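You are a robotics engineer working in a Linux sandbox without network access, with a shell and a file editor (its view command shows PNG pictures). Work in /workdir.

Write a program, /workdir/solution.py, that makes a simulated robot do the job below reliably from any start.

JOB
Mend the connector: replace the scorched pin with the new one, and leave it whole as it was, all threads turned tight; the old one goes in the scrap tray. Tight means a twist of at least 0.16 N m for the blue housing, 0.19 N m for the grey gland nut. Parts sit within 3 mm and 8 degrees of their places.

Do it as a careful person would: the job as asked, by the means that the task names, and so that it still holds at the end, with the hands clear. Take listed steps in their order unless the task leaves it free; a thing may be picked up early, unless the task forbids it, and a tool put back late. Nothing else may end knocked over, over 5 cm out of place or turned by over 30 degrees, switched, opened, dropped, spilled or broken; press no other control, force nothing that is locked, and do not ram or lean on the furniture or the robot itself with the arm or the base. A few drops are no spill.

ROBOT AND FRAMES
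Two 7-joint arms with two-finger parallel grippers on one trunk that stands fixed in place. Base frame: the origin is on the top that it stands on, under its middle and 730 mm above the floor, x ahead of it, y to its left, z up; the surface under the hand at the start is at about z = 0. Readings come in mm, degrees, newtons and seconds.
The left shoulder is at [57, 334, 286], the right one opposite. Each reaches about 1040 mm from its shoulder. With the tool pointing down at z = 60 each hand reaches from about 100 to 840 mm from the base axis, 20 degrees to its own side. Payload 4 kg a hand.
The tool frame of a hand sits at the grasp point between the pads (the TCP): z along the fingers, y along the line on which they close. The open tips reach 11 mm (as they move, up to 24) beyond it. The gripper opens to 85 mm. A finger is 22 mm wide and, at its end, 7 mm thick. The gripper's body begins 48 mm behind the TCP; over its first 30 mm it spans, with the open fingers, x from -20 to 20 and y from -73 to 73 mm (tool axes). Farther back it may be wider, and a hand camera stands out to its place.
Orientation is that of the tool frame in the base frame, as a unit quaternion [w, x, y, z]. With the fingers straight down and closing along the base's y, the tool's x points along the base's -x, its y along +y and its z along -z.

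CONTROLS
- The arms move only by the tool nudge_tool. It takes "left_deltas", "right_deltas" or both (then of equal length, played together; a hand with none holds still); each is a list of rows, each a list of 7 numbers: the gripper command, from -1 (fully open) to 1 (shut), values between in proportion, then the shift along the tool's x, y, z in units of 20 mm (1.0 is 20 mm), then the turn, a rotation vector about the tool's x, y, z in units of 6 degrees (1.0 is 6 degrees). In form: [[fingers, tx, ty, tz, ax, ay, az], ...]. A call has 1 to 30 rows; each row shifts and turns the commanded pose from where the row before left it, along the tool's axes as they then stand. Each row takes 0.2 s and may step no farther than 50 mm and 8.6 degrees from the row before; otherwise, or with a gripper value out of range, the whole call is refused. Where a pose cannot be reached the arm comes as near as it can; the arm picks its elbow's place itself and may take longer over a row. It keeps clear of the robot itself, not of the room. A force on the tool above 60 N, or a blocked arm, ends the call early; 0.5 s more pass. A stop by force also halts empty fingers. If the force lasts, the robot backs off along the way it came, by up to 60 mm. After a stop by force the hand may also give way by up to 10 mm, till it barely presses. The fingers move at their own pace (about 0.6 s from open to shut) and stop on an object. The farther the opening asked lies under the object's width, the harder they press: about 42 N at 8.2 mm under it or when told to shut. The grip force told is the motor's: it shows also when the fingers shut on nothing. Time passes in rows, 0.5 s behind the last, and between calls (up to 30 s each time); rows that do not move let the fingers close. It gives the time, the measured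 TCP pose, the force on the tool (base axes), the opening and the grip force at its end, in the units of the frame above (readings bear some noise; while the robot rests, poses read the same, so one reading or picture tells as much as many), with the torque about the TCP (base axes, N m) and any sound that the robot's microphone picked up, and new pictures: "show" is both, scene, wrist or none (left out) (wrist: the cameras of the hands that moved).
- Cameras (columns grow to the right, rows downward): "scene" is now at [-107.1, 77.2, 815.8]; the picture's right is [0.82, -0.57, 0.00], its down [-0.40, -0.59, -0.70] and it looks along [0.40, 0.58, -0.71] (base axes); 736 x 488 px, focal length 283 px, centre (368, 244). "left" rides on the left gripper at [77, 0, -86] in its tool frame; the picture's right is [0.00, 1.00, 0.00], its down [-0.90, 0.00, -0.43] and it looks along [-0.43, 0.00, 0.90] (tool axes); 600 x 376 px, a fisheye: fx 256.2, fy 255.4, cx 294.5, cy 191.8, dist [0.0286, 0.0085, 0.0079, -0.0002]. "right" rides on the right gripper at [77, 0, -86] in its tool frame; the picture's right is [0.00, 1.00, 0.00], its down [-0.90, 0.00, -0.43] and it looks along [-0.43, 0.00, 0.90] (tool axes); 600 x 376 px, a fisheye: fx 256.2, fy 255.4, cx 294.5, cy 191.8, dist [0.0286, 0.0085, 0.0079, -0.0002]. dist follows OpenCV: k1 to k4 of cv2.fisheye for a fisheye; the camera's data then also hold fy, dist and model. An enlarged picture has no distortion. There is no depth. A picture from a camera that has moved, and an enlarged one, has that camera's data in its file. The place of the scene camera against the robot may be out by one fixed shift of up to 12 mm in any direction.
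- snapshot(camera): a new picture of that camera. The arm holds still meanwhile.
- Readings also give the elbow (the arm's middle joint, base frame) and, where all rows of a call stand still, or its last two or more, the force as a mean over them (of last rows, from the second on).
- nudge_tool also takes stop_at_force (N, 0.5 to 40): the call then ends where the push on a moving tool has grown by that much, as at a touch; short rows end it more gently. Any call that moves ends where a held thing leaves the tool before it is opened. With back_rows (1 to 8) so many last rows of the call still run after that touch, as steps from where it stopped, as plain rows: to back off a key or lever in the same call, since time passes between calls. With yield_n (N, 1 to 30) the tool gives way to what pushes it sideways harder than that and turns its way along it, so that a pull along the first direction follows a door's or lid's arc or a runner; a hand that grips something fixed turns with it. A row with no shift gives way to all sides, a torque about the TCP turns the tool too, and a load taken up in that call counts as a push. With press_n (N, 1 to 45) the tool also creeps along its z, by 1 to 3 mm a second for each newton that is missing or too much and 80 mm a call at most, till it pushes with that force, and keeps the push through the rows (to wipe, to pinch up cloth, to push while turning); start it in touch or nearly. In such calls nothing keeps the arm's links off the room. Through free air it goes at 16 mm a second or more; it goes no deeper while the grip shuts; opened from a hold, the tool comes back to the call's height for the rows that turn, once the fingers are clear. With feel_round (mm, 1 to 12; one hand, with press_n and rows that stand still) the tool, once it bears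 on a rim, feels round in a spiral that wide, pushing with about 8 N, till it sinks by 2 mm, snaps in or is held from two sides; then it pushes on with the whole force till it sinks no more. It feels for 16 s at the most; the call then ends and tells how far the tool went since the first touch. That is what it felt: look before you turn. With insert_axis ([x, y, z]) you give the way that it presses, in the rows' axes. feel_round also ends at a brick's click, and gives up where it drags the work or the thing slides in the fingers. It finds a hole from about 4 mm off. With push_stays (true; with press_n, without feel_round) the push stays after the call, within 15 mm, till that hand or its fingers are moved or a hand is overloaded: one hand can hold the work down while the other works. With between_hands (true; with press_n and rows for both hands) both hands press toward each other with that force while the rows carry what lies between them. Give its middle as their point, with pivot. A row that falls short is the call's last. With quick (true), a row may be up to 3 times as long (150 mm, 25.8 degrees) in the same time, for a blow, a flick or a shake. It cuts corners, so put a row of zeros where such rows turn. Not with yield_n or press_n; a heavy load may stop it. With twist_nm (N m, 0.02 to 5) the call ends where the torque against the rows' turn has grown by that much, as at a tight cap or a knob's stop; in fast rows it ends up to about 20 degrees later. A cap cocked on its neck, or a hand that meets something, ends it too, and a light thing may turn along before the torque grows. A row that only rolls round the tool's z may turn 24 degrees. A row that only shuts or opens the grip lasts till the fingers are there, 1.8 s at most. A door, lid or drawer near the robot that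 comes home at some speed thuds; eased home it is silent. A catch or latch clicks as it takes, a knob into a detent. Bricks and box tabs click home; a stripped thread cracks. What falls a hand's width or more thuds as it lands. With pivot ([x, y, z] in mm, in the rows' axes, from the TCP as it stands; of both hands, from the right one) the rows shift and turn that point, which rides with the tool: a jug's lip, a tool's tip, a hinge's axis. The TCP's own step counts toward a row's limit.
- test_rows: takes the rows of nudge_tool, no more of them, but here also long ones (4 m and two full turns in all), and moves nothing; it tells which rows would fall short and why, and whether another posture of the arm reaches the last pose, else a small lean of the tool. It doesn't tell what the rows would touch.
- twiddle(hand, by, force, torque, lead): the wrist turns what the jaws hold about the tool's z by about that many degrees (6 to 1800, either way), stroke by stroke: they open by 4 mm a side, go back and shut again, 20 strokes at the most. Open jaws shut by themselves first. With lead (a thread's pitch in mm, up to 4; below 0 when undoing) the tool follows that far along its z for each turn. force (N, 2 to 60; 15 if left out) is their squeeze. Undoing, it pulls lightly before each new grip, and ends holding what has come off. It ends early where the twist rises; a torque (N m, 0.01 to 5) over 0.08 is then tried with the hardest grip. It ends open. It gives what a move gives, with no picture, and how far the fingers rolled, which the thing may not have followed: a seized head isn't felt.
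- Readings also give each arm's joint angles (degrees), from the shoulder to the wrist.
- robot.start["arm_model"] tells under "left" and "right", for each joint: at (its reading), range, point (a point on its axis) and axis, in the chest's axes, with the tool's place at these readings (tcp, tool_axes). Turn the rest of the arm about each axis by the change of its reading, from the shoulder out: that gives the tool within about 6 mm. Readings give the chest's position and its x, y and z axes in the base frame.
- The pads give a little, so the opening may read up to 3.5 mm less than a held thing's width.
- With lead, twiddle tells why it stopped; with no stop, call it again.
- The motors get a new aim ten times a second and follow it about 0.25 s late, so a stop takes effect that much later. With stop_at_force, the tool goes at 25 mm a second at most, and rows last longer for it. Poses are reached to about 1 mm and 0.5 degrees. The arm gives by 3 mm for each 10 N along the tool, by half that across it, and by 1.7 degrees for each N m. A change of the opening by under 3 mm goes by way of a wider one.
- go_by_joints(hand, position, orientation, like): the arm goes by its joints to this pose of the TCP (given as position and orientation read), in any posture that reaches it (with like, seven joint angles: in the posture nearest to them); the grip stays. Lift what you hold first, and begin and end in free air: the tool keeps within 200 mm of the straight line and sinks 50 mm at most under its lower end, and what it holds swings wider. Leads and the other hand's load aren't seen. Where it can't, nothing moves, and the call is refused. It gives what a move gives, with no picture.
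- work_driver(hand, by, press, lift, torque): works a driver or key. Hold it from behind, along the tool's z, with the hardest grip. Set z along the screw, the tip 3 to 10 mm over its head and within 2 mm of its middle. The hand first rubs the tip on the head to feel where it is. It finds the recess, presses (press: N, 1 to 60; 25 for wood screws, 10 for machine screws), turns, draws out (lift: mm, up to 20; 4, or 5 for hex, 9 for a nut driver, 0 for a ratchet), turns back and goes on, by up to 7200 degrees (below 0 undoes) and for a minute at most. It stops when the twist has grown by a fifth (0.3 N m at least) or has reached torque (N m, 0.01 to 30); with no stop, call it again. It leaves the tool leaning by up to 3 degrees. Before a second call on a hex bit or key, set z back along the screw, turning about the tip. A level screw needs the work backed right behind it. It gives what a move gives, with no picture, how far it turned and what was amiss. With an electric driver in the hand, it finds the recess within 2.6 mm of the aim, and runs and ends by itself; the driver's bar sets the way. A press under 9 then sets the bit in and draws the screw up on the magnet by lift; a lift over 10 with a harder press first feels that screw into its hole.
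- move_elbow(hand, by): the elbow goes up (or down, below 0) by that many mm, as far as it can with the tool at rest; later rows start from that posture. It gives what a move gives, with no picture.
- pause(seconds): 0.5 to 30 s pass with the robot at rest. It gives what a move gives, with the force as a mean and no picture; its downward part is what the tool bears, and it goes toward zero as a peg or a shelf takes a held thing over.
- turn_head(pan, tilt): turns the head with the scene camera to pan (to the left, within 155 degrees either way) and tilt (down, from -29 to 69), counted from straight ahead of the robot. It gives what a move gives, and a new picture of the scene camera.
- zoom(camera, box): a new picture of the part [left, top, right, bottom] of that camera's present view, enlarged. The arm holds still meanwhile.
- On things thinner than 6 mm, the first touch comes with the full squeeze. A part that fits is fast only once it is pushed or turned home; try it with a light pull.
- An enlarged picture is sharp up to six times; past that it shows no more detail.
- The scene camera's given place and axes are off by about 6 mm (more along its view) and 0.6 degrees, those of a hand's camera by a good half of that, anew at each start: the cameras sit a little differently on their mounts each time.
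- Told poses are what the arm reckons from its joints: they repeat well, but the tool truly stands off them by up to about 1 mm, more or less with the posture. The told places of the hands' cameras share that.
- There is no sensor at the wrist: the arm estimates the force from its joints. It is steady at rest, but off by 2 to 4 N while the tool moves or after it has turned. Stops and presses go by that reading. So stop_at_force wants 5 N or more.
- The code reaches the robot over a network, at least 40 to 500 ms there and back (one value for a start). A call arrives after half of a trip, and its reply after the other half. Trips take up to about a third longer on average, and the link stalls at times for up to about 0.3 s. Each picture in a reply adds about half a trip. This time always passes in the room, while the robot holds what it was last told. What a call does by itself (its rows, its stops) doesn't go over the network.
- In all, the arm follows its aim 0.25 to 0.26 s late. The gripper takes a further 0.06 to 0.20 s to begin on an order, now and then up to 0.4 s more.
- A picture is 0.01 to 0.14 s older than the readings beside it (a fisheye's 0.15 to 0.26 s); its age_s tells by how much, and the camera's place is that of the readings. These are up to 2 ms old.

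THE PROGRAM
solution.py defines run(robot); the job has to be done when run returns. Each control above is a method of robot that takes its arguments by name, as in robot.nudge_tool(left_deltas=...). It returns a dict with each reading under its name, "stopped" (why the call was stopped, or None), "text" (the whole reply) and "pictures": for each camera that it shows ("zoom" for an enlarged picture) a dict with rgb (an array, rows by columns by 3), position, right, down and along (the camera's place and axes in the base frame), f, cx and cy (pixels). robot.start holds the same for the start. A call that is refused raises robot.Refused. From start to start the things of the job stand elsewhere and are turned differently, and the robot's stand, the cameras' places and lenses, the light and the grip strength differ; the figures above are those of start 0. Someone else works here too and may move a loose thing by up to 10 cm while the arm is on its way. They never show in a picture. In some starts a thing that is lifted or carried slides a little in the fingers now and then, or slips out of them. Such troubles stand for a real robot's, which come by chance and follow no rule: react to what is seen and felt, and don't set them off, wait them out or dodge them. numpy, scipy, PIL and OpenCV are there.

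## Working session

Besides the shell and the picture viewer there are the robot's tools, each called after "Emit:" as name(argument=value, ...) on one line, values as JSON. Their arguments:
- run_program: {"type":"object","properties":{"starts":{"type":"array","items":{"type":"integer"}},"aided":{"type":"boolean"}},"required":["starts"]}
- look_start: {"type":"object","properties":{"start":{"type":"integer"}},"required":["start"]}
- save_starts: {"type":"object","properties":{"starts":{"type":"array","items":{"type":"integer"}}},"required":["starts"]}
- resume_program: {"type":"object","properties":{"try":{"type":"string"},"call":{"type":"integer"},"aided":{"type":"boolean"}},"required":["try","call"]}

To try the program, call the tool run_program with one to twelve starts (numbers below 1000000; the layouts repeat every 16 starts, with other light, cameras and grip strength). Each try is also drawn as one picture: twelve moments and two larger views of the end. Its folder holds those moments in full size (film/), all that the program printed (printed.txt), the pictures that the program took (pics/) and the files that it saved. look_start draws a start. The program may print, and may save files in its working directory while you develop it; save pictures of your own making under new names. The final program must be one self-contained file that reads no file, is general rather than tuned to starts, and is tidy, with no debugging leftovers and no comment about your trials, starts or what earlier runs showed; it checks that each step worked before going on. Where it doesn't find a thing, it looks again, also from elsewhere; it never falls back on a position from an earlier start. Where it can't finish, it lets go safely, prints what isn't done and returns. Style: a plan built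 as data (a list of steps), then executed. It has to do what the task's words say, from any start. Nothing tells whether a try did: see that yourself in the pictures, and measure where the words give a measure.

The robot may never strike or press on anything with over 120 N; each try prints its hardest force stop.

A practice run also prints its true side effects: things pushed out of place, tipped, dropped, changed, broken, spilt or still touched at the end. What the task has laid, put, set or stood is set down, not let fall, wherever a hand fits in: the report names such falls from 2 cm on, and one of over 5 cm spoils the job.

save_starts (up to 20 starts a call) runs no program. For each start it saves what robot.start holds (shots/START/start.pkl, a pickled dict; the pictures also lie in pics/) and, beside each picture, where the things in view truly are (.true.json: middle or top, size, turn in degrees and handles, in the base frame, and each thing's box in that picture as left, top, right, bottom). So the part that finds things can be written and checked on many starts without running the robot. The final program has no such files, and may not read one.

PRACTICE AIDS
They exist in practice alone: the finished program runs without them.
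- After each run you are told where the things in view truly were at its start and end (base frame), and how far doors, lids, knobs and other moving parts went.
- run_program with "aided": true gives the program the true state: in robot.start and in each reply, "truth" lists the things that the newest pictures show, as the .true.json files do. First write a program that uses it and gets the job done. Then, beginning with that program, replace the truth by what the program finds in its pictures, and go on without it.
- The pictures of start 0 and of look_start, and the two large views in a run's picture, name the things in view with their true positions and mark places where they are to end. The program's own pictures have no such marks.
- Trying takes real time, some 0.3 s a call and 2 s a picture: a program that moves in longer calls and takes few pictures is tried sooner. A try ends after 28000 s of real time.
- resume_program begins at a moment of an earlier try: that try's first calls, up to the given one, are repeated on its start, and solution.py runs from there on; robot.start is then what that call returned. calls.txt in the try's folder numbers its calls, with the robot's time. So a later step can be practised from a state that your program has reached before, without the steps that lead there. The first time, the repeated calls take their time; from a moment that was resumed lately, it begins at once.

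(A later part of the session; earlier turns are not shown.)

```bash
cd /workdir && ls && wc -l src/*.py && cat src/a_geometry.py src/b_shapes.py
```

```text
build.sh
dev
pics
runs
shots
solution.py
src
start0
tmp
   92 src/a_geometry.py
   96 src/b_shapes.py
  268 src/c_vision.py
  124 src/d_hand.py
  653 src/e_job.py
 1233 total
"""Mends the connector: takes it apart, swaps the scorched pin for the new one and puts it together.

One hand does the work. Parts are found by fitting their outlines to the pictures of that hand's
camera. Lengths are in mm, angles in degrees, forces in newtons.
"""
from collections import namedtuple
from dataclasses import dataclass, field

import cv2
import numpy as np
from scipy.spatial.transform import Rotation

# ---------------------------------------------------------------- geometry

UP = np.array([0., 0., 1.])


def turn(vector):
    """The rotation matrix of a rotation vector in degrees."""
    return Rotation.from_rotvec(vector, degrees=True).as_matrix()


def turn_vector(matrix):
    return Rotation.from_matrix(matrix).as_rotvec(degrees=True)


def unit(vectors):
    return vectors / np.maximum(np.linalg.norm(vectors, axis=-1, keepdims=True), 1e-9)


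def heading(angle):
    return np.array([np.cos(np.radians(angle)), np.sin(np.radians(angle)), 0.])


def bearing(vector):
    return float(np.degrees(np.arctan2(vector[1], vector[0])))


def nearest_angle(angle, near, period=360.):
    return near + (angle - near + period / 2) % period - period / 2


def apart(a, b):
    """The level distance between two points."""
    return float(np.hypot(a[0] - b[0], a[1] - b[1]))


def at_height(point, z):
    return np.array([point[0], point[1], z], float)


@dataclass
class Pose:
    at: np.ndarray
    axes: np.ndarray = field(default_factory=lambda: np.eye(3))

    def outer(self, points):
        return np.asarray(points, float) @ self.axes.T + self.at

    def inner(self, points):
        return (np.asarray(points, float) - self.at) @ self.axes

    def __matmul__(self, other):
        return Pose(self.outer(other.at), self.axes @ other.axes)

    def inverse(self):
        return Pose(-self.at @ self.axes, self.axes.T)

    def shifted(self, by):
        return Pose(self.at + by, self.axes)

    @property
    def axis(self):
        return self.axes[:, 2]

    @property
    def lean(self):
        return float(np.degrees(np.arccos(np.clip(self.axes[2, 2], -1, 1))))

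    @property
    def yaw(self):
        return bearing(self.axes[:, 0])


def upright(at, yaw=0.):
    return Pose(np.array(at, float), turn(UP * yaw))


def tool_axes(yaw, pitch=0.):
    """Fingers down, the camera opposite to the heading yaw; pitch leans the wrist toward yaw."""
    return turn(UP * yaw) @ np.diag([-1., 1., -1.]) @ turn([0, pitch, 0])

# ---------------------------------------------------------------- the parts

Wall = namedtuple('Wall', 'r0 z0 r1 z1 cue x y', defaults=(0., 0.))
Ring = namedtuple('Ring', 'r z cue x y', defaults=(0., 0.))


@dataclass
class Shape:
    """Turned parts, z up from the foot. A cue names the colour step that is seen at an edge."""
    walls: list
    rings: list

    def __add__(self, other):
        return Shape(self.walls + other.walls, self.rings + other.rings)

    def moved(self, by):
        x, y, z = by
        return Shape([w._replace(x=w.x + x, y=w.y + y, z0=w.z0 + z, z1=w.z1 + z) for w in self.walls],
                     [r._replace(x=r.x + x, y=r.y + y, z=r.z + z) for r in self.rings])

    @property
    def height(self):
        return max(wall.z1 for wall in self.walls)

    @property
    def radius(self):
        return max(wall.r0 + np.hypot(wall.x, wall.y) for wall in self.walls)

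    def skin(self):
        """Points all over the walls."""
        circle = np.array([heading(angle) for angle in range(0, 360, 15)])
        return np.vstack([circle * np.interp(z, [w.z0, w.z1], [w.r0, w.r1]) + [w.x, w.y, z]
                          for w in self.walls for z in np.linspace(w.z0, w.z1, 2 + int((w.z1 - w.z0) / 8))])

    def contains(self, points):
        inside, z = np.zeros(points.shape[:-1], bool), points[..., 2]
        for w in self.walls:
            r = np.hypot(points[..., 0] - w.x, points[..., 1] - w.y)
            inside |= (z >= w.z0) & (z <= w.z1) & (r < np.interp(z, [w.z0, w.z1], [w.r0, w.r1]) - .15)
        return inside

    def outline(self, eye, spacing):
        """Points on the edges as seen from eye, with their tangents, outward normals and cues."""
        pieces = []
        for ring in self.rings:
            angles = np.linspace(0, 2 * np.pi, max(12, int(2 * np.pi * ring.r / spacing)), endpoint=False)
            out = np.stack([np.cos(angles), np.sin(angles), 0 * angles], -1)
            pieces.append((out * ring.r + [ring.x, ring.y, ring.z], np.cross(UP, out), out, ring.cue))
        for w in self.walls:
            sight, slope = eye - [w.x, w.y, w.z0], (w.r1 - w.r0) / (w.z1 - w.z0)
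            grazing = (w.r0 + slope * sight[2]) / max(np.hypot(sight[0], sight[1]), 1e-6)
            if w.cue is None or abs(grazing) > .95:
                continue
            count = max(2, int((w.z1 - w.z0) * np.hypot(*unit(sight)[:2]) / spacing))
            rise = (np.arange(count)[:, None] + .5) / count * (w.z1 - w.z0)
            for side in (-1, 1):
                out = heading(bearing(sight) + side * np.degrees(np.arccos(grazing)))
                points = out * (w.r0 + slope * rise) + UP * rise + [w.x, w.y, w.z0]
                pieces.append((points, 0 * points + unit(UP + slope * out), 0 * points + out, w.cue))
        points, tangents, normals = (np.vstack([piece[i] for piece in pieces]) for i in range(3))
        return points, tangents, normals, np.concatenate([[piece[3]] * len(piece[0]) for piece in pieces])


def pin_shape(metal, sleeve, top):
    return Shape(
        [Wall(3, 2, 3, 42, metal), Wall(5.8, 42, 5.8, 46, metal), Wall(4.55, 46, 4.55, 60, sleeve),
         Wall(4.55, 60, 3, 62, None)],
        [Ring(3, 2, metal), Ring(5.8, 42, metal), Ring(5.8, 46, 'any'), Ring(4.55, 60, 'any'), Ring(2.2, 62, top)])


PIN_PLACES = [13 * heading(angle) for angle in (0, 120, 240)]
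ANY_PIN = pin_shape('any', 'any', 'any')
NEW_PIN = pin_shape('any', 'dark', 'dark')
OLD_PIN = pin_shape('dark', 'dark', 'any')
HOUSING = Shape(
    [Wall(27.25, 0, 27.25, 54, 'blue'), Wall(27.25, 54, 15, 68, 'blue'),
     Wall(17.3, 68, 17.3, 80.5, None), Wall(17.3, 80.5, 13, 87, None)],
    [Ring(27.25, 0, 'blue'), Ring(27.25, 54, 'blue'), Ring(13, 87, 'any'), Ring(6.9, 87, 'dark')])
LINER = Shape(
    [Wall(20.9, 0, 20.9, 30, 'any'), Wall(20.9, 30, 20.9, 33, 'dark'), Wall(9.8, 33, 9.8, 45, None)],
    [Ring(20.9, 0, 'any'), Ring(20.9, 30, 'dark'), Ring(20.9, 33, 'dark')])
KEEPER = Shape(
    [Wall(20.45, 0, 20.45, 5, 'red'), Wall(5, 5, 5, 26, None), Wall(5, 26, 4, 27, None)],
    [Ring(20.45, 0, 'red'), Ring(20.45, 5, 'red'), Ring(4, 27, 'any')]
    + [Ring(5.05, 5, 'any', x, y) for x, y, _ in PIN_PLACES])
# The holder with the shroud and its white insert; heights count from the board's top.
SHROUD = Shape(
    [Wall(32, 10, 32, 36, None), Wall(25, 36, 25, 49, None), Wall(27.9, 49, 27.9, 56, 'blue'),
     Wall(23, 56, 23, 64, None)],
    [Ring(27.9, 56, 'blue'), Ring(23, 56, 'not blue'), Ring(23, 64, 'not blue')])
EMPTY_HOLE = Shape([], [Ring(3.4, 64, 'dark')]).moved(PIN_PLACES[0])
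PLATE = Shape([Wall(72, 0, 72, 10, None)], [])
BLOCK = Shape([Wall(15, 0, 15, 30, None)], [])
TRAY = Shape([Wall(45, 0, 45, 22, None, x) for x in (-20, 20)], [])
TRAY_SIZE, TRAY_FLOOR = np.array([110., 80.]), 4.
```

```bash
cd /workdir && cat src/c_vision.py
```

```text
# ---------------------------------------------------------------- pictures

def finger_reach(width):
    """How far the fingertips stand beyond the TCP."""
    return float(np.interp(width, [25, 55, 70, 85], [24, 20.5, 17, 11]))


def hand_contains(points, width, margin=0.):
    """Whether points in the tool frame lie within the fingers, the gripper's body or its camera."""
    x, y, z = points[..., 0], np.abs(points[..., 1]), points[..., 2]
    half, back = width / 2, finger_reach(width) - z
    inner = np.interp(back, [38, 39, 72], [half, half + 3, 8]) * (z > -48)
    outer = np.interp(back, [0, 14, 26, 45, 72], [half + 7.5, half + 8.5, half + 18, half + 25, 73])
    thick = np.interp(back, [24, 30, 45, 92, 102], [11, 14, 20, 20, 45])
    fingers = (back > -margin) & (np.abs(x) < thick + margin) & (y > inner - margin) & (y < outer + margin)
    return fingers | ((x > 0) & (x < 100 + margin) & (y < 28 + margin) & (z < -64 + margin))


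def hand_corners(width):
    """Points that bound the hand from below, in the tool frame."""
    boxes = [(-11, 11, width / 2 + 8, finger_reach(width)), (-20, 20, 73, -48), (-45, 45, 45, -78), (20, 100, 28, -64)]
    return np.array([[x, y, z] for x0, x1, half, z in boxes for x in (x0, x1) for y in (-half, half)])


def blueness(rgb):
    return np.clip((rgb[..., 2] - rgb[..., 0]) / (rgb.sum(-1) + 30) / .25, 0, 1)


def redness(rgb):
    return np.clip(((rgb[..., 0] - 2 * rgb[..., 1] + rgb[..., 2]) / (rgb.sum(-1) + 30) - .12) / .25, 0, 1)


def darkness(rgb):
    return -np.log(rgb.max(-1) + 15) / .7


CUES = {
    'blue': lambda inner, outer: blueness(inner) - blueness(outer),
    'not blue': lambda inner, outer: blueness(outer) - blueness(inner),
    'red': lambda inner, outer: redness(inner) - redness(outer),
    'dark': lambda inner, outer: darkness(inner) - darkness(outer),
    'any': lambda inner, outer: np.linalg.norm(np.log((inner + 20) / (outer + 20)), axis=-1) / .5,
}


class View:
    """A picture with its camera; tool and width tell where the fingers stood in front of it."""

    def __init__(self, picture, tool=None, width=0., mount=None):
        self.picture, self.tool, self.width = picture, tool, width
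        self.rgb = cv2.GaussianBlur(np.asarray(picture['rgb'], np.float32), (0, 0), .7)
        self.focal = np.array([picture['f'], picture.get('fy') or picture['f']], float)
        self.centre = np.array([picture['cx'], picture['cy']], float)
        self.bend = picture['dist'] if picture.get('model') == 'fisheye' else None
        self.told = Pose(np.array(picture['position'], float),
                         np.array([picture['right'], picture['down'], picture['along']], float).T)
        self.correct(mount)

    def correct(self, mount):
        """Puts the camera where it truly sits; mount is that offset in the camera's own frame."""
        self.camera = self.told @ mount if mount else self.told

    def bent(self, angle):
        return 1 + sum(k * angle ** (2 * i + 2) for i, k in enumerate(self.bend))

    def project(self, points):
        local = self.camera.inner(points)
        if self.bend is None:
            scale = 1 / np.maximum(local[..., 2], 1e-3)
        else:
            off = np.maximum(np.hypot(local[..., 0], local[..., 1]), 1e-9)
            angle = np.arctan2(off, local[..., 2])
            scale = angle * self.bent(angle) / off
        return self.centre + self.focal * local[..., :2] * scale[..., None]

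    def on_level(self, pixels, z):
        """Where the rays through those pixels meet the level z."""
        flat = (np.asarray(pixels, float) - self.centre) / self.focal
        off = np.maximum(np.linalg.norm(flat, axis=-1, keepdims=True), 1e-9)
        angle = np.arctan(off)
        if self.bend is not None:
            for _ in range(8):
                angle = off / self.bent(angle)
        ray = np.concatenate([flat / off * np.sin(angle), np.cos(angle)], -1) @ self.camera.axes.T
        return self.camera.at + ray * (z - self.camera.at[2]) / np.minimum(ray[..., 2:], -1e-3)

    def pixel_size(self, point):
        return np.linalg.norm(point - self.camera.at) / self.focal[0]

    def shows(self, points):
        pixels = self.project(points)
        return ((pixels > 2) & (pixels < np.array(self.rgb.shape[1::-1]) - 3)).all(-1)

    def colours(self, points):
        """The colours at a two-dimensional array of points."""
        return cv2.remap(self.rgb, self.project(points).astype(np.float32), None, cv2.INTER_LINEAR,
                         borderMode=cv2.BORDER_REPLICATE)

    def sees(self, points, solids=()):
        """Which points are in the picture and not behind the fingers or the (shape, pose) solids."""
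        toward = self.camera.at - points
        seen = self.shows(points)
        near = points[:, None] + unit(toward)[:, None] * np.geomspace(.8, 110, 40)[:, None]
        for shape, pose in solids:
            seen &= ~shape.contains(pose.inner(near)).any(1)
        if self.tool:
            far = self.camera.at - unit(toward)[:, None] * np.arange(55, 150, 2.5)[:, None]
            before = np.arange(55, 150, 2.5) < np.linalg.norm(toward, axis=1)[:, None]
            seen &= ~(hand_contains(self.tool.inner(far), self.width, 1.2) & before).any(1)
        return seen

    def outline(self, shape, pose, others=(), spacing=1.5):
        """The visible edge points of a part, the way out across each edge, and their cues."""
        points, tangents, normals, cues = shape.outline(pose.inner(self.camera.at), spacing)
        points = pose.outer(points)
        across = unit(np.cross(tangents @ pose.axes.T, points - self.camera.at))
        across *= np.sign((across * (normals @ pose.axes.T)).sum(1))[:, None]
        seen = self.sees(points, [(shape, pose), *others])
        return points[seen], across[seen], cues[seen]

    def contrast(self, inner, outer, cues):
        """How well the colour steps fit the cues, from 0 up; one row for each cue."""
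        result = np.zeros(inner.shape[:2], np.float32)
        for cue in set(cues):
            rows = cues == cue
            result[rows] = CUES[cue](inner[rows], outer[rows])
        return result

    def edges(self, shape, pose, reach, others=()):
        """For each outline point: how far out the edge in the picture lies, and how clear it is."""
        points, across, cues = self.outline(shape, pose, others, max(.8, shape.radius / 16))
        if len(points) < 8:
            return points, across, np.zeros(len(points)), np.zeros(len(points))
        grain = max(reach / 12, .6 * self.pixel_size(pose.at))
        count = int(np.ceil(reach / grain)) + 3
        offsets = np.arange(-count, count + 1) * grain
        colours = self.colours(points[:, None] + across[:, None] * offsets[:, None])
        inner, outer = colours[:, :-2], colours[:, 2:]
        steps = np.maximum(self.contrast(inner, outer, cues), np.minimum(CUES['any'](inner, outer), .15))
        steps = cv2.GaussianBlur(steps + .05 * CUES['any'](inner, outer), (3, 1), 0)
        peaks = (steps[:, 1:-1] >= steps[:, :-2]) & (steps[:, 1:-1] >= steps[:, 2:])
        merit = peaks * np.minimum(steps[:, 1:-1], .3 + .2 * steps[:, 1:-1]) / (1 + (offsets[2:-2] / reach) ** 2)
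        best, rows = merit.argmax(1) + 1, np.arange(len(points))
        window = colours[rows[:, None], np.clip(best[:, None] + np.arange(-2, 5), 0, 2 * count)]
        ramp = np.maximum((np.diff(window, axis=1) * (window[:, -1:] - window[:, :1])).sum(-1), 0) ** 2 + 1e-6
        fine = ramp @ (np.arange(6) - 2.5) / ramp.sum(1)
        return points, across, offsets[best + 1] + fine * grain, np.clip(steps[rows, best] / .12 - .3, 0, 1)


Fit = namedtuple('Fit', 'pose quality')


def robust_solve(slopes, gaps, weights, scale, spread, drift):
    """Least squares that discounts outliers; each unknown, with its drift so far, keeps to its spread."""
    step = np.zeros(slopes.shape[1])
    for narrowing in (3, 2, 1, 1):
        trust = weights / (1 + ((gaps - slopes @ step) / (scale * narrowing)) ** 2) ** 2 / (3 * scale) ** 2
        step = np.linalg.solve((slopes.T * trust) @ slopes + np.diag(spread ** -2.),
                               (slopes.T * trust) @ gaps - drift / spread ** 2)
    return step


def fit(view, shape, guess, spread, reach=3., others=(), frame=np.eye(3)):
    """Fits a part's pose; spread gives how free it is to shift and turn along the axes of frame."""
    pose, drift, spread = guess, np.zeros(6), np.maximum(np.array(spread, float), 1e-3)
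    finest = max(.7, 1.5 * view.pixel_size(guess.at))
    for band in [*np.geomspace(max(reach, finest), finest, 5), finest]:
        points, across, gaps, weights = view.edges(shape, pose, band, others)
        middle = pose.outer(UP * shape.height / 2)
        slopes = np.hstack([across @ frame, np.radians(np.cross(points - middle, across)) @ frame])
        step = robust_solve(slopes, gaps, weights, band / 4, spread, drift)
        drift += step
        rotation = turn(frame @ step[3:])
        pose = Pose(middle + frame @ step[:3] + rotation @ (pose.at - middle), rotation @ pose.axes)
    hits = weights * (np.abs(gaps - slopes @ step) < finest * .5)
    return Fit(pose, float(hits.sum() / max(len(hits), 40)))


def scan(view, shape, guess, radius, grid, others=()):
    """Tries a part at level shifts round guess; gives the likeliest poses with their scores."""
    tile = min(20., radius)
    ticks = np.arange(-tile, tile + grid / 2, grid)
    shifts = np.stack([*np.meshgrid(ticks, ticks), np.zeros((len(ticks),) * 2)], -1).reshape(-1, 3)
    span = np.arange(-np.ceil((radius - tile) / (2 * tile)), np.ceil((radius - tile) / (2 * tile)) + 1) * 2 * tile
    found = []
    for x in span:
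        for y in span:
            pose = guess.shifted([x, y, 0])
            if np.hypot(x, y) > radius + tile or not view.shows(pose.outer(UP * shape.height / 2)):
                continue
            points, across, cues = view.outline(shape, pose, others, max(2., shape.radius / 5))
            if len(points) < 12:
                continue
            inner, outer = (view.colours((points + side * grid * across)[:, None] + shifts) for side in (-.8, .8))
            scores = np.clip(view.contrast(inner, outer, cues), 0, .7).sum(0) / .7 / max(len(points), 30)
            found.append((float(scores.max()), pose.shifted(shifts[scores.argmax()])))
    return sorted(found, key=lambda entry: -entry[0])


def blue_housings(view, foot):
    """Scores and poses of the things in a wide picture that look like the housing, its foot at that level."""
    count, _, stats, middles = cv2.connectedComponentsWithStats((blueness(view.rgb) > .5).astype(np.uint8))
    found = []
    for label in range(1, count):
        point = view.on_level(middles[label], foot + 35)
        if 700 < stats[label, cv2.CC_STAT_AREA] * view.pixel_size(point) ** 2 < 9000 and np.hypot(*point[:2]) < 1100:
            found += scan(view, HOUSING, upright(at_height(point, foot)), 30, max(2.5, view.pixel_size(point)))[:1]
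    return found


def calibrate(views, shape, guess):
    """Finds the camera's offset on its mount and the upright part's place from views all round it."""
    mount, pose, drift = Pose(np.zeros(3)), guess, np.zeros(9)
    spread = np.array([20, 20, 1.5, 3, 3, 3, .4, .4, .4])
    seen = []
    for view in views:
        alone = fit(view, shape, guess, [6, 6, 4, .5, .5, 0], reach=7.).pose
        points, across, gaps, weights = view.edges(shape, alone, .8)
        seen.append((alone.inner(points), view.camera.inner(points + across * gaps[:, None]),
                     across @ view.camera.axes, weights))
    for scale in (3, 1, .4, .2, .2):
        slopes, gaps = [], []
        for view, (model, edge, across, _) in zip(views, seen):
            view.correct(mount)
            gaps.append((across * (edge - view.camera.inner(pose.outer(model)))).sum(1))
            slopes.append(np.hstack([across @ view.camera.axes.T, -across, -np.radians(np.cross(edge, across))]))
        weights = np.concatenate([entry[3] for entry in seen])
        step = robust_solve(np.vstack(slopes), np.concatenate(gaps), weights / 20, scale, spread, drift)
        drift += step
        pose, mount = pose.shifted(step[:3]), mount @ Pose(step[3:6], turn(step[6:]))
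    return mount, pose, float(np.average(np.abs(np.concatenate(gaps)) < .6, weights=weights))


def level_grid(centre, half, step):
    ticks = np.arange(-half, half + 1., step)
    return centre + np.stack([*np.meshgrid(ticks, ticks), np.zeros((len(ticks),) * 2)], -1)


def bare_board(views, centre):
    """Points of the board round the connector, and how far the bare wood reaches round each."""
    grid = level_grid(centre, 300, 3)
    ring = np.abs(np.linalg.norm(grid - centre, axis=-1) - 94) < 6
    votes, voters = np.zeros((2, *ring.shape), int)
    for view in views:
        logs, shown = np.log(view.colours(grid) + 8), view.shows(grid)
        tint = np.stack([logs[..., 0] - logs[..., 1], logs[..., 1] - logs[..., 2], logs[..., 1]], -1)
        votes += shown & (np.abs(tint - np.median(tint[ring & shown], 0)) < [.1, .25, .8]).all(-1)
        voters += shown
    bare = ((votes > 0) & (2 * votes >= voters)).astype(np.uint8)
    bare = cv2.morphologyEx(cv2.medianBlur(bare, 3), cv2.MORPH_OPEN, np.ones((5, 5)))
    labels = cv2.connectedComponents(bare)[1]
    bare = np.isin(labels, labels[ring]) & (bare > 0)
    room = 3 * cv2.distanceTransform(np.pad(bare, 1).astype(np.uint8), cv2.DIST_L2, 5)[1:-1, 1:-1]
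    return grid[bare], room[bare]


def find_tray(view, centre, half):
    """The pose of the red tray near centre, a point of the board, or None."""
    grid = level_grid(centre + UP * TRAY.height, half, 2)
    red = ((redness(view.colours(grid)) > .35) & view.shows(grid)).astype(np.uint8)
    count, labels = cv2.connectedComponents(cv2.morphologyEx(red, cv2.MORPH_CLOSE, np.ones((5, 5))))
    for label in range(1, count):
        points = grid[labels == label][:, :2].astype(np.float32)
        middle, size, angle = cv2.minAreaRect(points)
        if (np.abs(np.sort(size)[::-1] - TRAY_SIZE - 3) < 12).all() and 4 * len(points) > .75 * size[0] * size[1]:
            return upright(at_height(middle, centre[2]), angle + 90 * (size[0] < size[1]))
    return None
```

```bash
cd /workdir && cat src/d_hand.py && cat dev/wrap.py && cat build.sh
```

```text
# ---------------------------------------------------------------- the hand

class Trouble(Exception):
    """Something went wrong that another attempt may mend."""


class Hand:
    """One arm with its camera. It keeps count of the commanded pose, which the rows add to."""

    def __init__(self, robot, side):
        self.robot, self.side = robot, side
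        self.yaw, self.wrist = 0., robot.start[side + '_joint angles'][6]
        self.read(robot.start)
        self.resync()
        self.asked_width = self.width
        self.lens = View(robot.start['pictures'][side])
        self.bracket = self.tool.inverse() @ self.lens.told
        self.mount = None
        self.easy_yaw = self.yaw + self.wrist

    def read(self, reply):
        w, x, y, z = reply[self.side + '_orientation']
        self.tool = Pose(np.array(reply[self.side + '_position'], float), Rotation.from_quat([x, y, z, w]).as_matrix())
        self.width = reply[self.side + '_width']
        self.stopped = reply.get('stopped')
        wrist = reply[self.side + '_joint angles'][6]
        self.wrist_turned, self.wrist = wrist - self.wrist, wrist

    def resync(self):
        """Takes the measured pose as the commanded one."""
        self.aim = self.tool
        self.yaw = nearest_angle(bearing(self.tool.axes[:, 1]) - 90, self.yaw - self.wrist_turned)
        self.pitch = float(np.degrees(np.arctan2(-self.tool.axis @ heading(self.yaw), -self.tool.axis[2])))

    def rows_through(self, poses):
        fingers = float(np.clip(1 - 2 * self.asked_width / 85, -1, 1))
        return [[fingers, *map(float, a.inner(b.at) / 20), *map(float, turn_vector(a.axes.T @ b.axes) / 6)]
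                for a, b in zip([self.aim, *poses], poses)]

    def path(self, at, yaw, pitch, pace, turn_pace=7.5):
        """Poses from the commanded one to that one, starting and ending gently."""
        askew = turn_vector(self.aim.axes @ tool_axes(self.yaw, self.pitch).T)
        length = np.linalg.norm(at - self.aim.at)
        angle = np.hypot(yaw - self.yaw, pitch - self.pitch) + np.linalg.norm(askew)
        shares = np.ones(max(1, int(np.ceil(max(length / pace, angle / turn_pace)))))
        if length / len(shares) > 8 or angle / len(shares) > 4:
            shares = np.r_[.5, shares[1:], .5, .2, .05]
        return [Pose(self.aim.at + s * (at - self.aim.at),
                     turn(askew * (1 - s)) @ tool_axes(self.yaw + s * (yaw - self.yaw), self.pitch + s * (pitch - self.pitch)))
                for s in np.cumsum(shares) / shares.sum()]

    def play(self, poses, **options):
        """Moves through the poses; tells whether the arm got to the last one."""
        for start in range(0, len(poses), 30):
            batch = poses[start:start + 30]
            self.read(self.robot.nudge_tool(**{self.side + '_deltas': self.rows_through(batch)}, **options))
            self.aim = batch[-1]
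            if (self.stopped or np.linalg.norm(self.tool.at - self.aim.at) > 6
                    or np.linalg.norm(turn_vector(self.tool.axes.T @ self.aim.axes)) > 4):
                self.resync()
                return False
            self.yaw = nearest_angle(bearing(self.aim.axes[:, 1]) - 90, self.yaw - self.wrist_turned)
        return True

    def move(self, at=None, yaw=None, pitch=None, pace=28.):
        """A move through free air."""
        at = self.aim.at if at is None else at
        yaw, pitch = self.yaw if yaw is None else yaw, self.pitch if pitch is None else pitch
        if not self.play(self.path(at, yaw, pitch, pace)):
            raise Trouble(self.stopped or 'the arm fell short')
        self.yaw, self.pitch = yaw, pitch

    def feel(self, by, pace, force=8.):
        """A straight move that ends at a touch; tells whether it went all the way."""
        start, yaw, pitch = self.aim, self.yaw, self.pitch
        count = max(1, int(np.ceil(np.linalg.norm(by) / pace)))
        free = self.play([start.shifted(by * (i + 1) / count) for i in range(count)], stop_at_force=force)
        if not free and 'as much as was asked' in (self.stopped or ''):
            self.aim = start.shifted(unit(by) * ((self.tool.at - start.at) @ unit(by)))
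            self.yaw, self.pitch = yaw, pitch
        return free

    def settle(self, point, goal, within=.45):
        """Brings a point of the tool frame over goal; it ends moving down, as the next move will."""
        for _ in range(5):
            miss = at_height(goal - self.tool.outer(point), 0)
            if np.linalg.norm(miss) < within:
                break
            level = self.aim.shifted(.8 * miss)
            if not self.play([level.shifted(2.5 * UP), level]):
                raise Trouble(self.stopped or 'the arm fell short')

    def reaches(self, at, yaw, pitch):
        rows = self.rows_through(self.path(at, yaw, pitch, 60, 15))
        return 'fall short' not in self.robot.test_rows(**{self.side + '_deltas': rows})['text']

    def fingers(self, width):
        """Opens to that width; 0 grips."""
        self.asked_width = width
        self.play([self.aim])

    def twiddle(self, **options):
        self.read(self.robot.twiddle(hand=self.side, **options))
        self.resync()
        self.asked_width = self.width

    def view(self, picture):
        view = View(picture, width=self.width, mount=self.mount)
        view.tool = self.tool = view.told @ self.bracket.inverse()
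        return view

    def snapshot(self):
        return self.view(self.robot.snapshot(camera=self.side)['pictures'][self.side])

    def look(self, point, radius):
        """An enlarged picture of what lies within radius of the point."""
        self.lens.told = self.tool @ self.bracket
        self.lens.correct(self.mount)
        size = np.array(self.lens.rgb.shape[1::-1])
        half = int(np.clip(radius / self.lens.pixel_size(point), size[0] / 12, size[1] / 2 - 1))
        u, v = (int(c) for c in np.clip(self.lens.project(point), half, size - half))
        return self.view(self.robot.zoom(camera=self.side, box=[u - half, v - half, u + half, v + half])['pictures']['zoom'])



# ======== development wrapper (not part of the final program)
import time as _time, pickle as _pk, sys as _sys, traceback as _tb
_LOG = open('log.txt', 'a')
def _say(*a): print_(*a, file=_LOG, flush=True)
print_ = print
def print(*a): print_(*a); _say('PRINT', *a)
_T = {}; _N = [0]; _VIEWS = []
def _r(x, n=1): return np.round(np.asarray(x, float), n).tolist()
class _Spy:
    def __init__(s, robot): s._r = robot; s.start = robot.start; s.Refused = robot.Refused
    def __getattr__(s, name):
        def call(**k):
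            caller = '<'.join(f.name for f in _tb.extract_stack()[-2:-8:-1] if f.name not in ('play', 'carry_out', 'run', '_run', 'wrapped'))
            if _HOOK: _HOOK(s._r, name, k, caller)
            r = getattr(s._r, name)(**k); _N[0] += 1
            for t in r.pop('truth', None) or []:
                n = t['name']
                if 'centre' in t and any(x in n for x in ('pin', 'housing', 'clamp', 'liner', 'shroud', 'tray', 'steel')):
                    o = _T.get(n); _T[n] = t
                    if o and (np.abs(np.subtract(o['centre'], t['centre'])).max() > 1.5 or abs(o['tilt'] - t['tilt']) > 1 or abs(o['yaw'] - t['yaw']) > 3):
                        _say('      T', n, t['centre'], t['yaw'], t['tilt'], t['foot_top_z'])
            if 'left_position' in r:
                w, x, y, z = r['left_orientation']; R = Rotation.from_quat([x, y, z, w]).as_matrix(); yaw = bearing(R[:, 1]) - 90
                extra = [l for l in r['text'].split('\n') if not l.startswith(('clock', 'left_', 'right_', 'chest', 'head pan', 'left joints allow', 'right joints allow'))]
                _say(f"#{_N[0]} {caller[:44]} t={r['clock']:.0f} p={_r(r['left_position'])} yaw={yaw:.0f} pit={np.degrees(np.arctan2(-R[:, 2] @ heading(yaw), -R[2, 2])):.1f} f={_r(r['left_force'], 0)} w={r['left_width']} j7={r['left_joint angles'][6]:.0f}", ' | '.join(extra).split('; the commanded')[0][:200])
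            else: _say(f'#{_N[0]} {caller[:44]} {name}', r['text'][:160] if name == 'test_rows' else '')
            return r
        return call
_HOOK = None
_NAMES = {id(v): k for k, v in list(globals().items()) if isinstance(v, Shape)}
_fit, _scan, _cal = fit, scan, calibrate
_BEST = {}
def _flush():
    for k, (n, q, txt) in _BEST.items(): _say(f'      {k} x{n}', txt)
    _BEST.clear()
def _note(key, q, txt):
    n, q0, t0 = _BEST.get(key, (0, -1, ''))
    _BEST[key] = (n + 1, q, txt) if q > q0 else (n + 1, q0, t0)
def fit(view, shape, guess, *a, **k):
    f = _fit(view, shape, guess, *a, **k)
    h = view.tool.inverse() @ f.pose if view.tool else f.pose
    _note('fit ' + _NAMES.get(id(shape), 'mix'), f.quality, f'q={f.quality:.2f} at={_r(f.pose.at)} yaw={f.pose.yaw:.1f} lean={f.pose.lean:.1f} hand={_r(h.at)}')
    return f
def scan(view, shape, *a, **k):
    r = _scan(view, shape, *a, **k)
    if r: _note('scan ' + _NAMES.get(id(shape), 'mix'), r[0][0], f's={r[0][0]:.2f} at={_r(r[0][1].at)}')
    return r
def calibrate(*a):
    m, p, q = _cal(*a); _flush(); _say('   CAL', _r(m.at, 2), _r(turn_vector(m.axes), 2), _r(p.at, 2), round(q, 2)); return m, p, q
_say0 = _say
def _say(*a):
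    if _BEST and not str(a[0]).startswith('      '): _flush()
    _say0(*a)
_run, _carry = run, carry_out
def carry_out(job, title, *a):
    global _JOB
    _JOB = job; _say('STEP', title); return _carry(job, title, *a)
def run(robot):
    for t in robot.start.get('truth', []) or []:
        if 'centre' in t: _T[t['name']] = t
    try: _run(_Spy(robot))
    finally: _say('END')
#!/bin/bash
cd /workdir; cat src/*.py "$@" > solution.py; python3 -m pyflakes solution.py 2>/dev/null | head; python3 -c "import solution"; rm -f log.txt; wc -l solution.py
```

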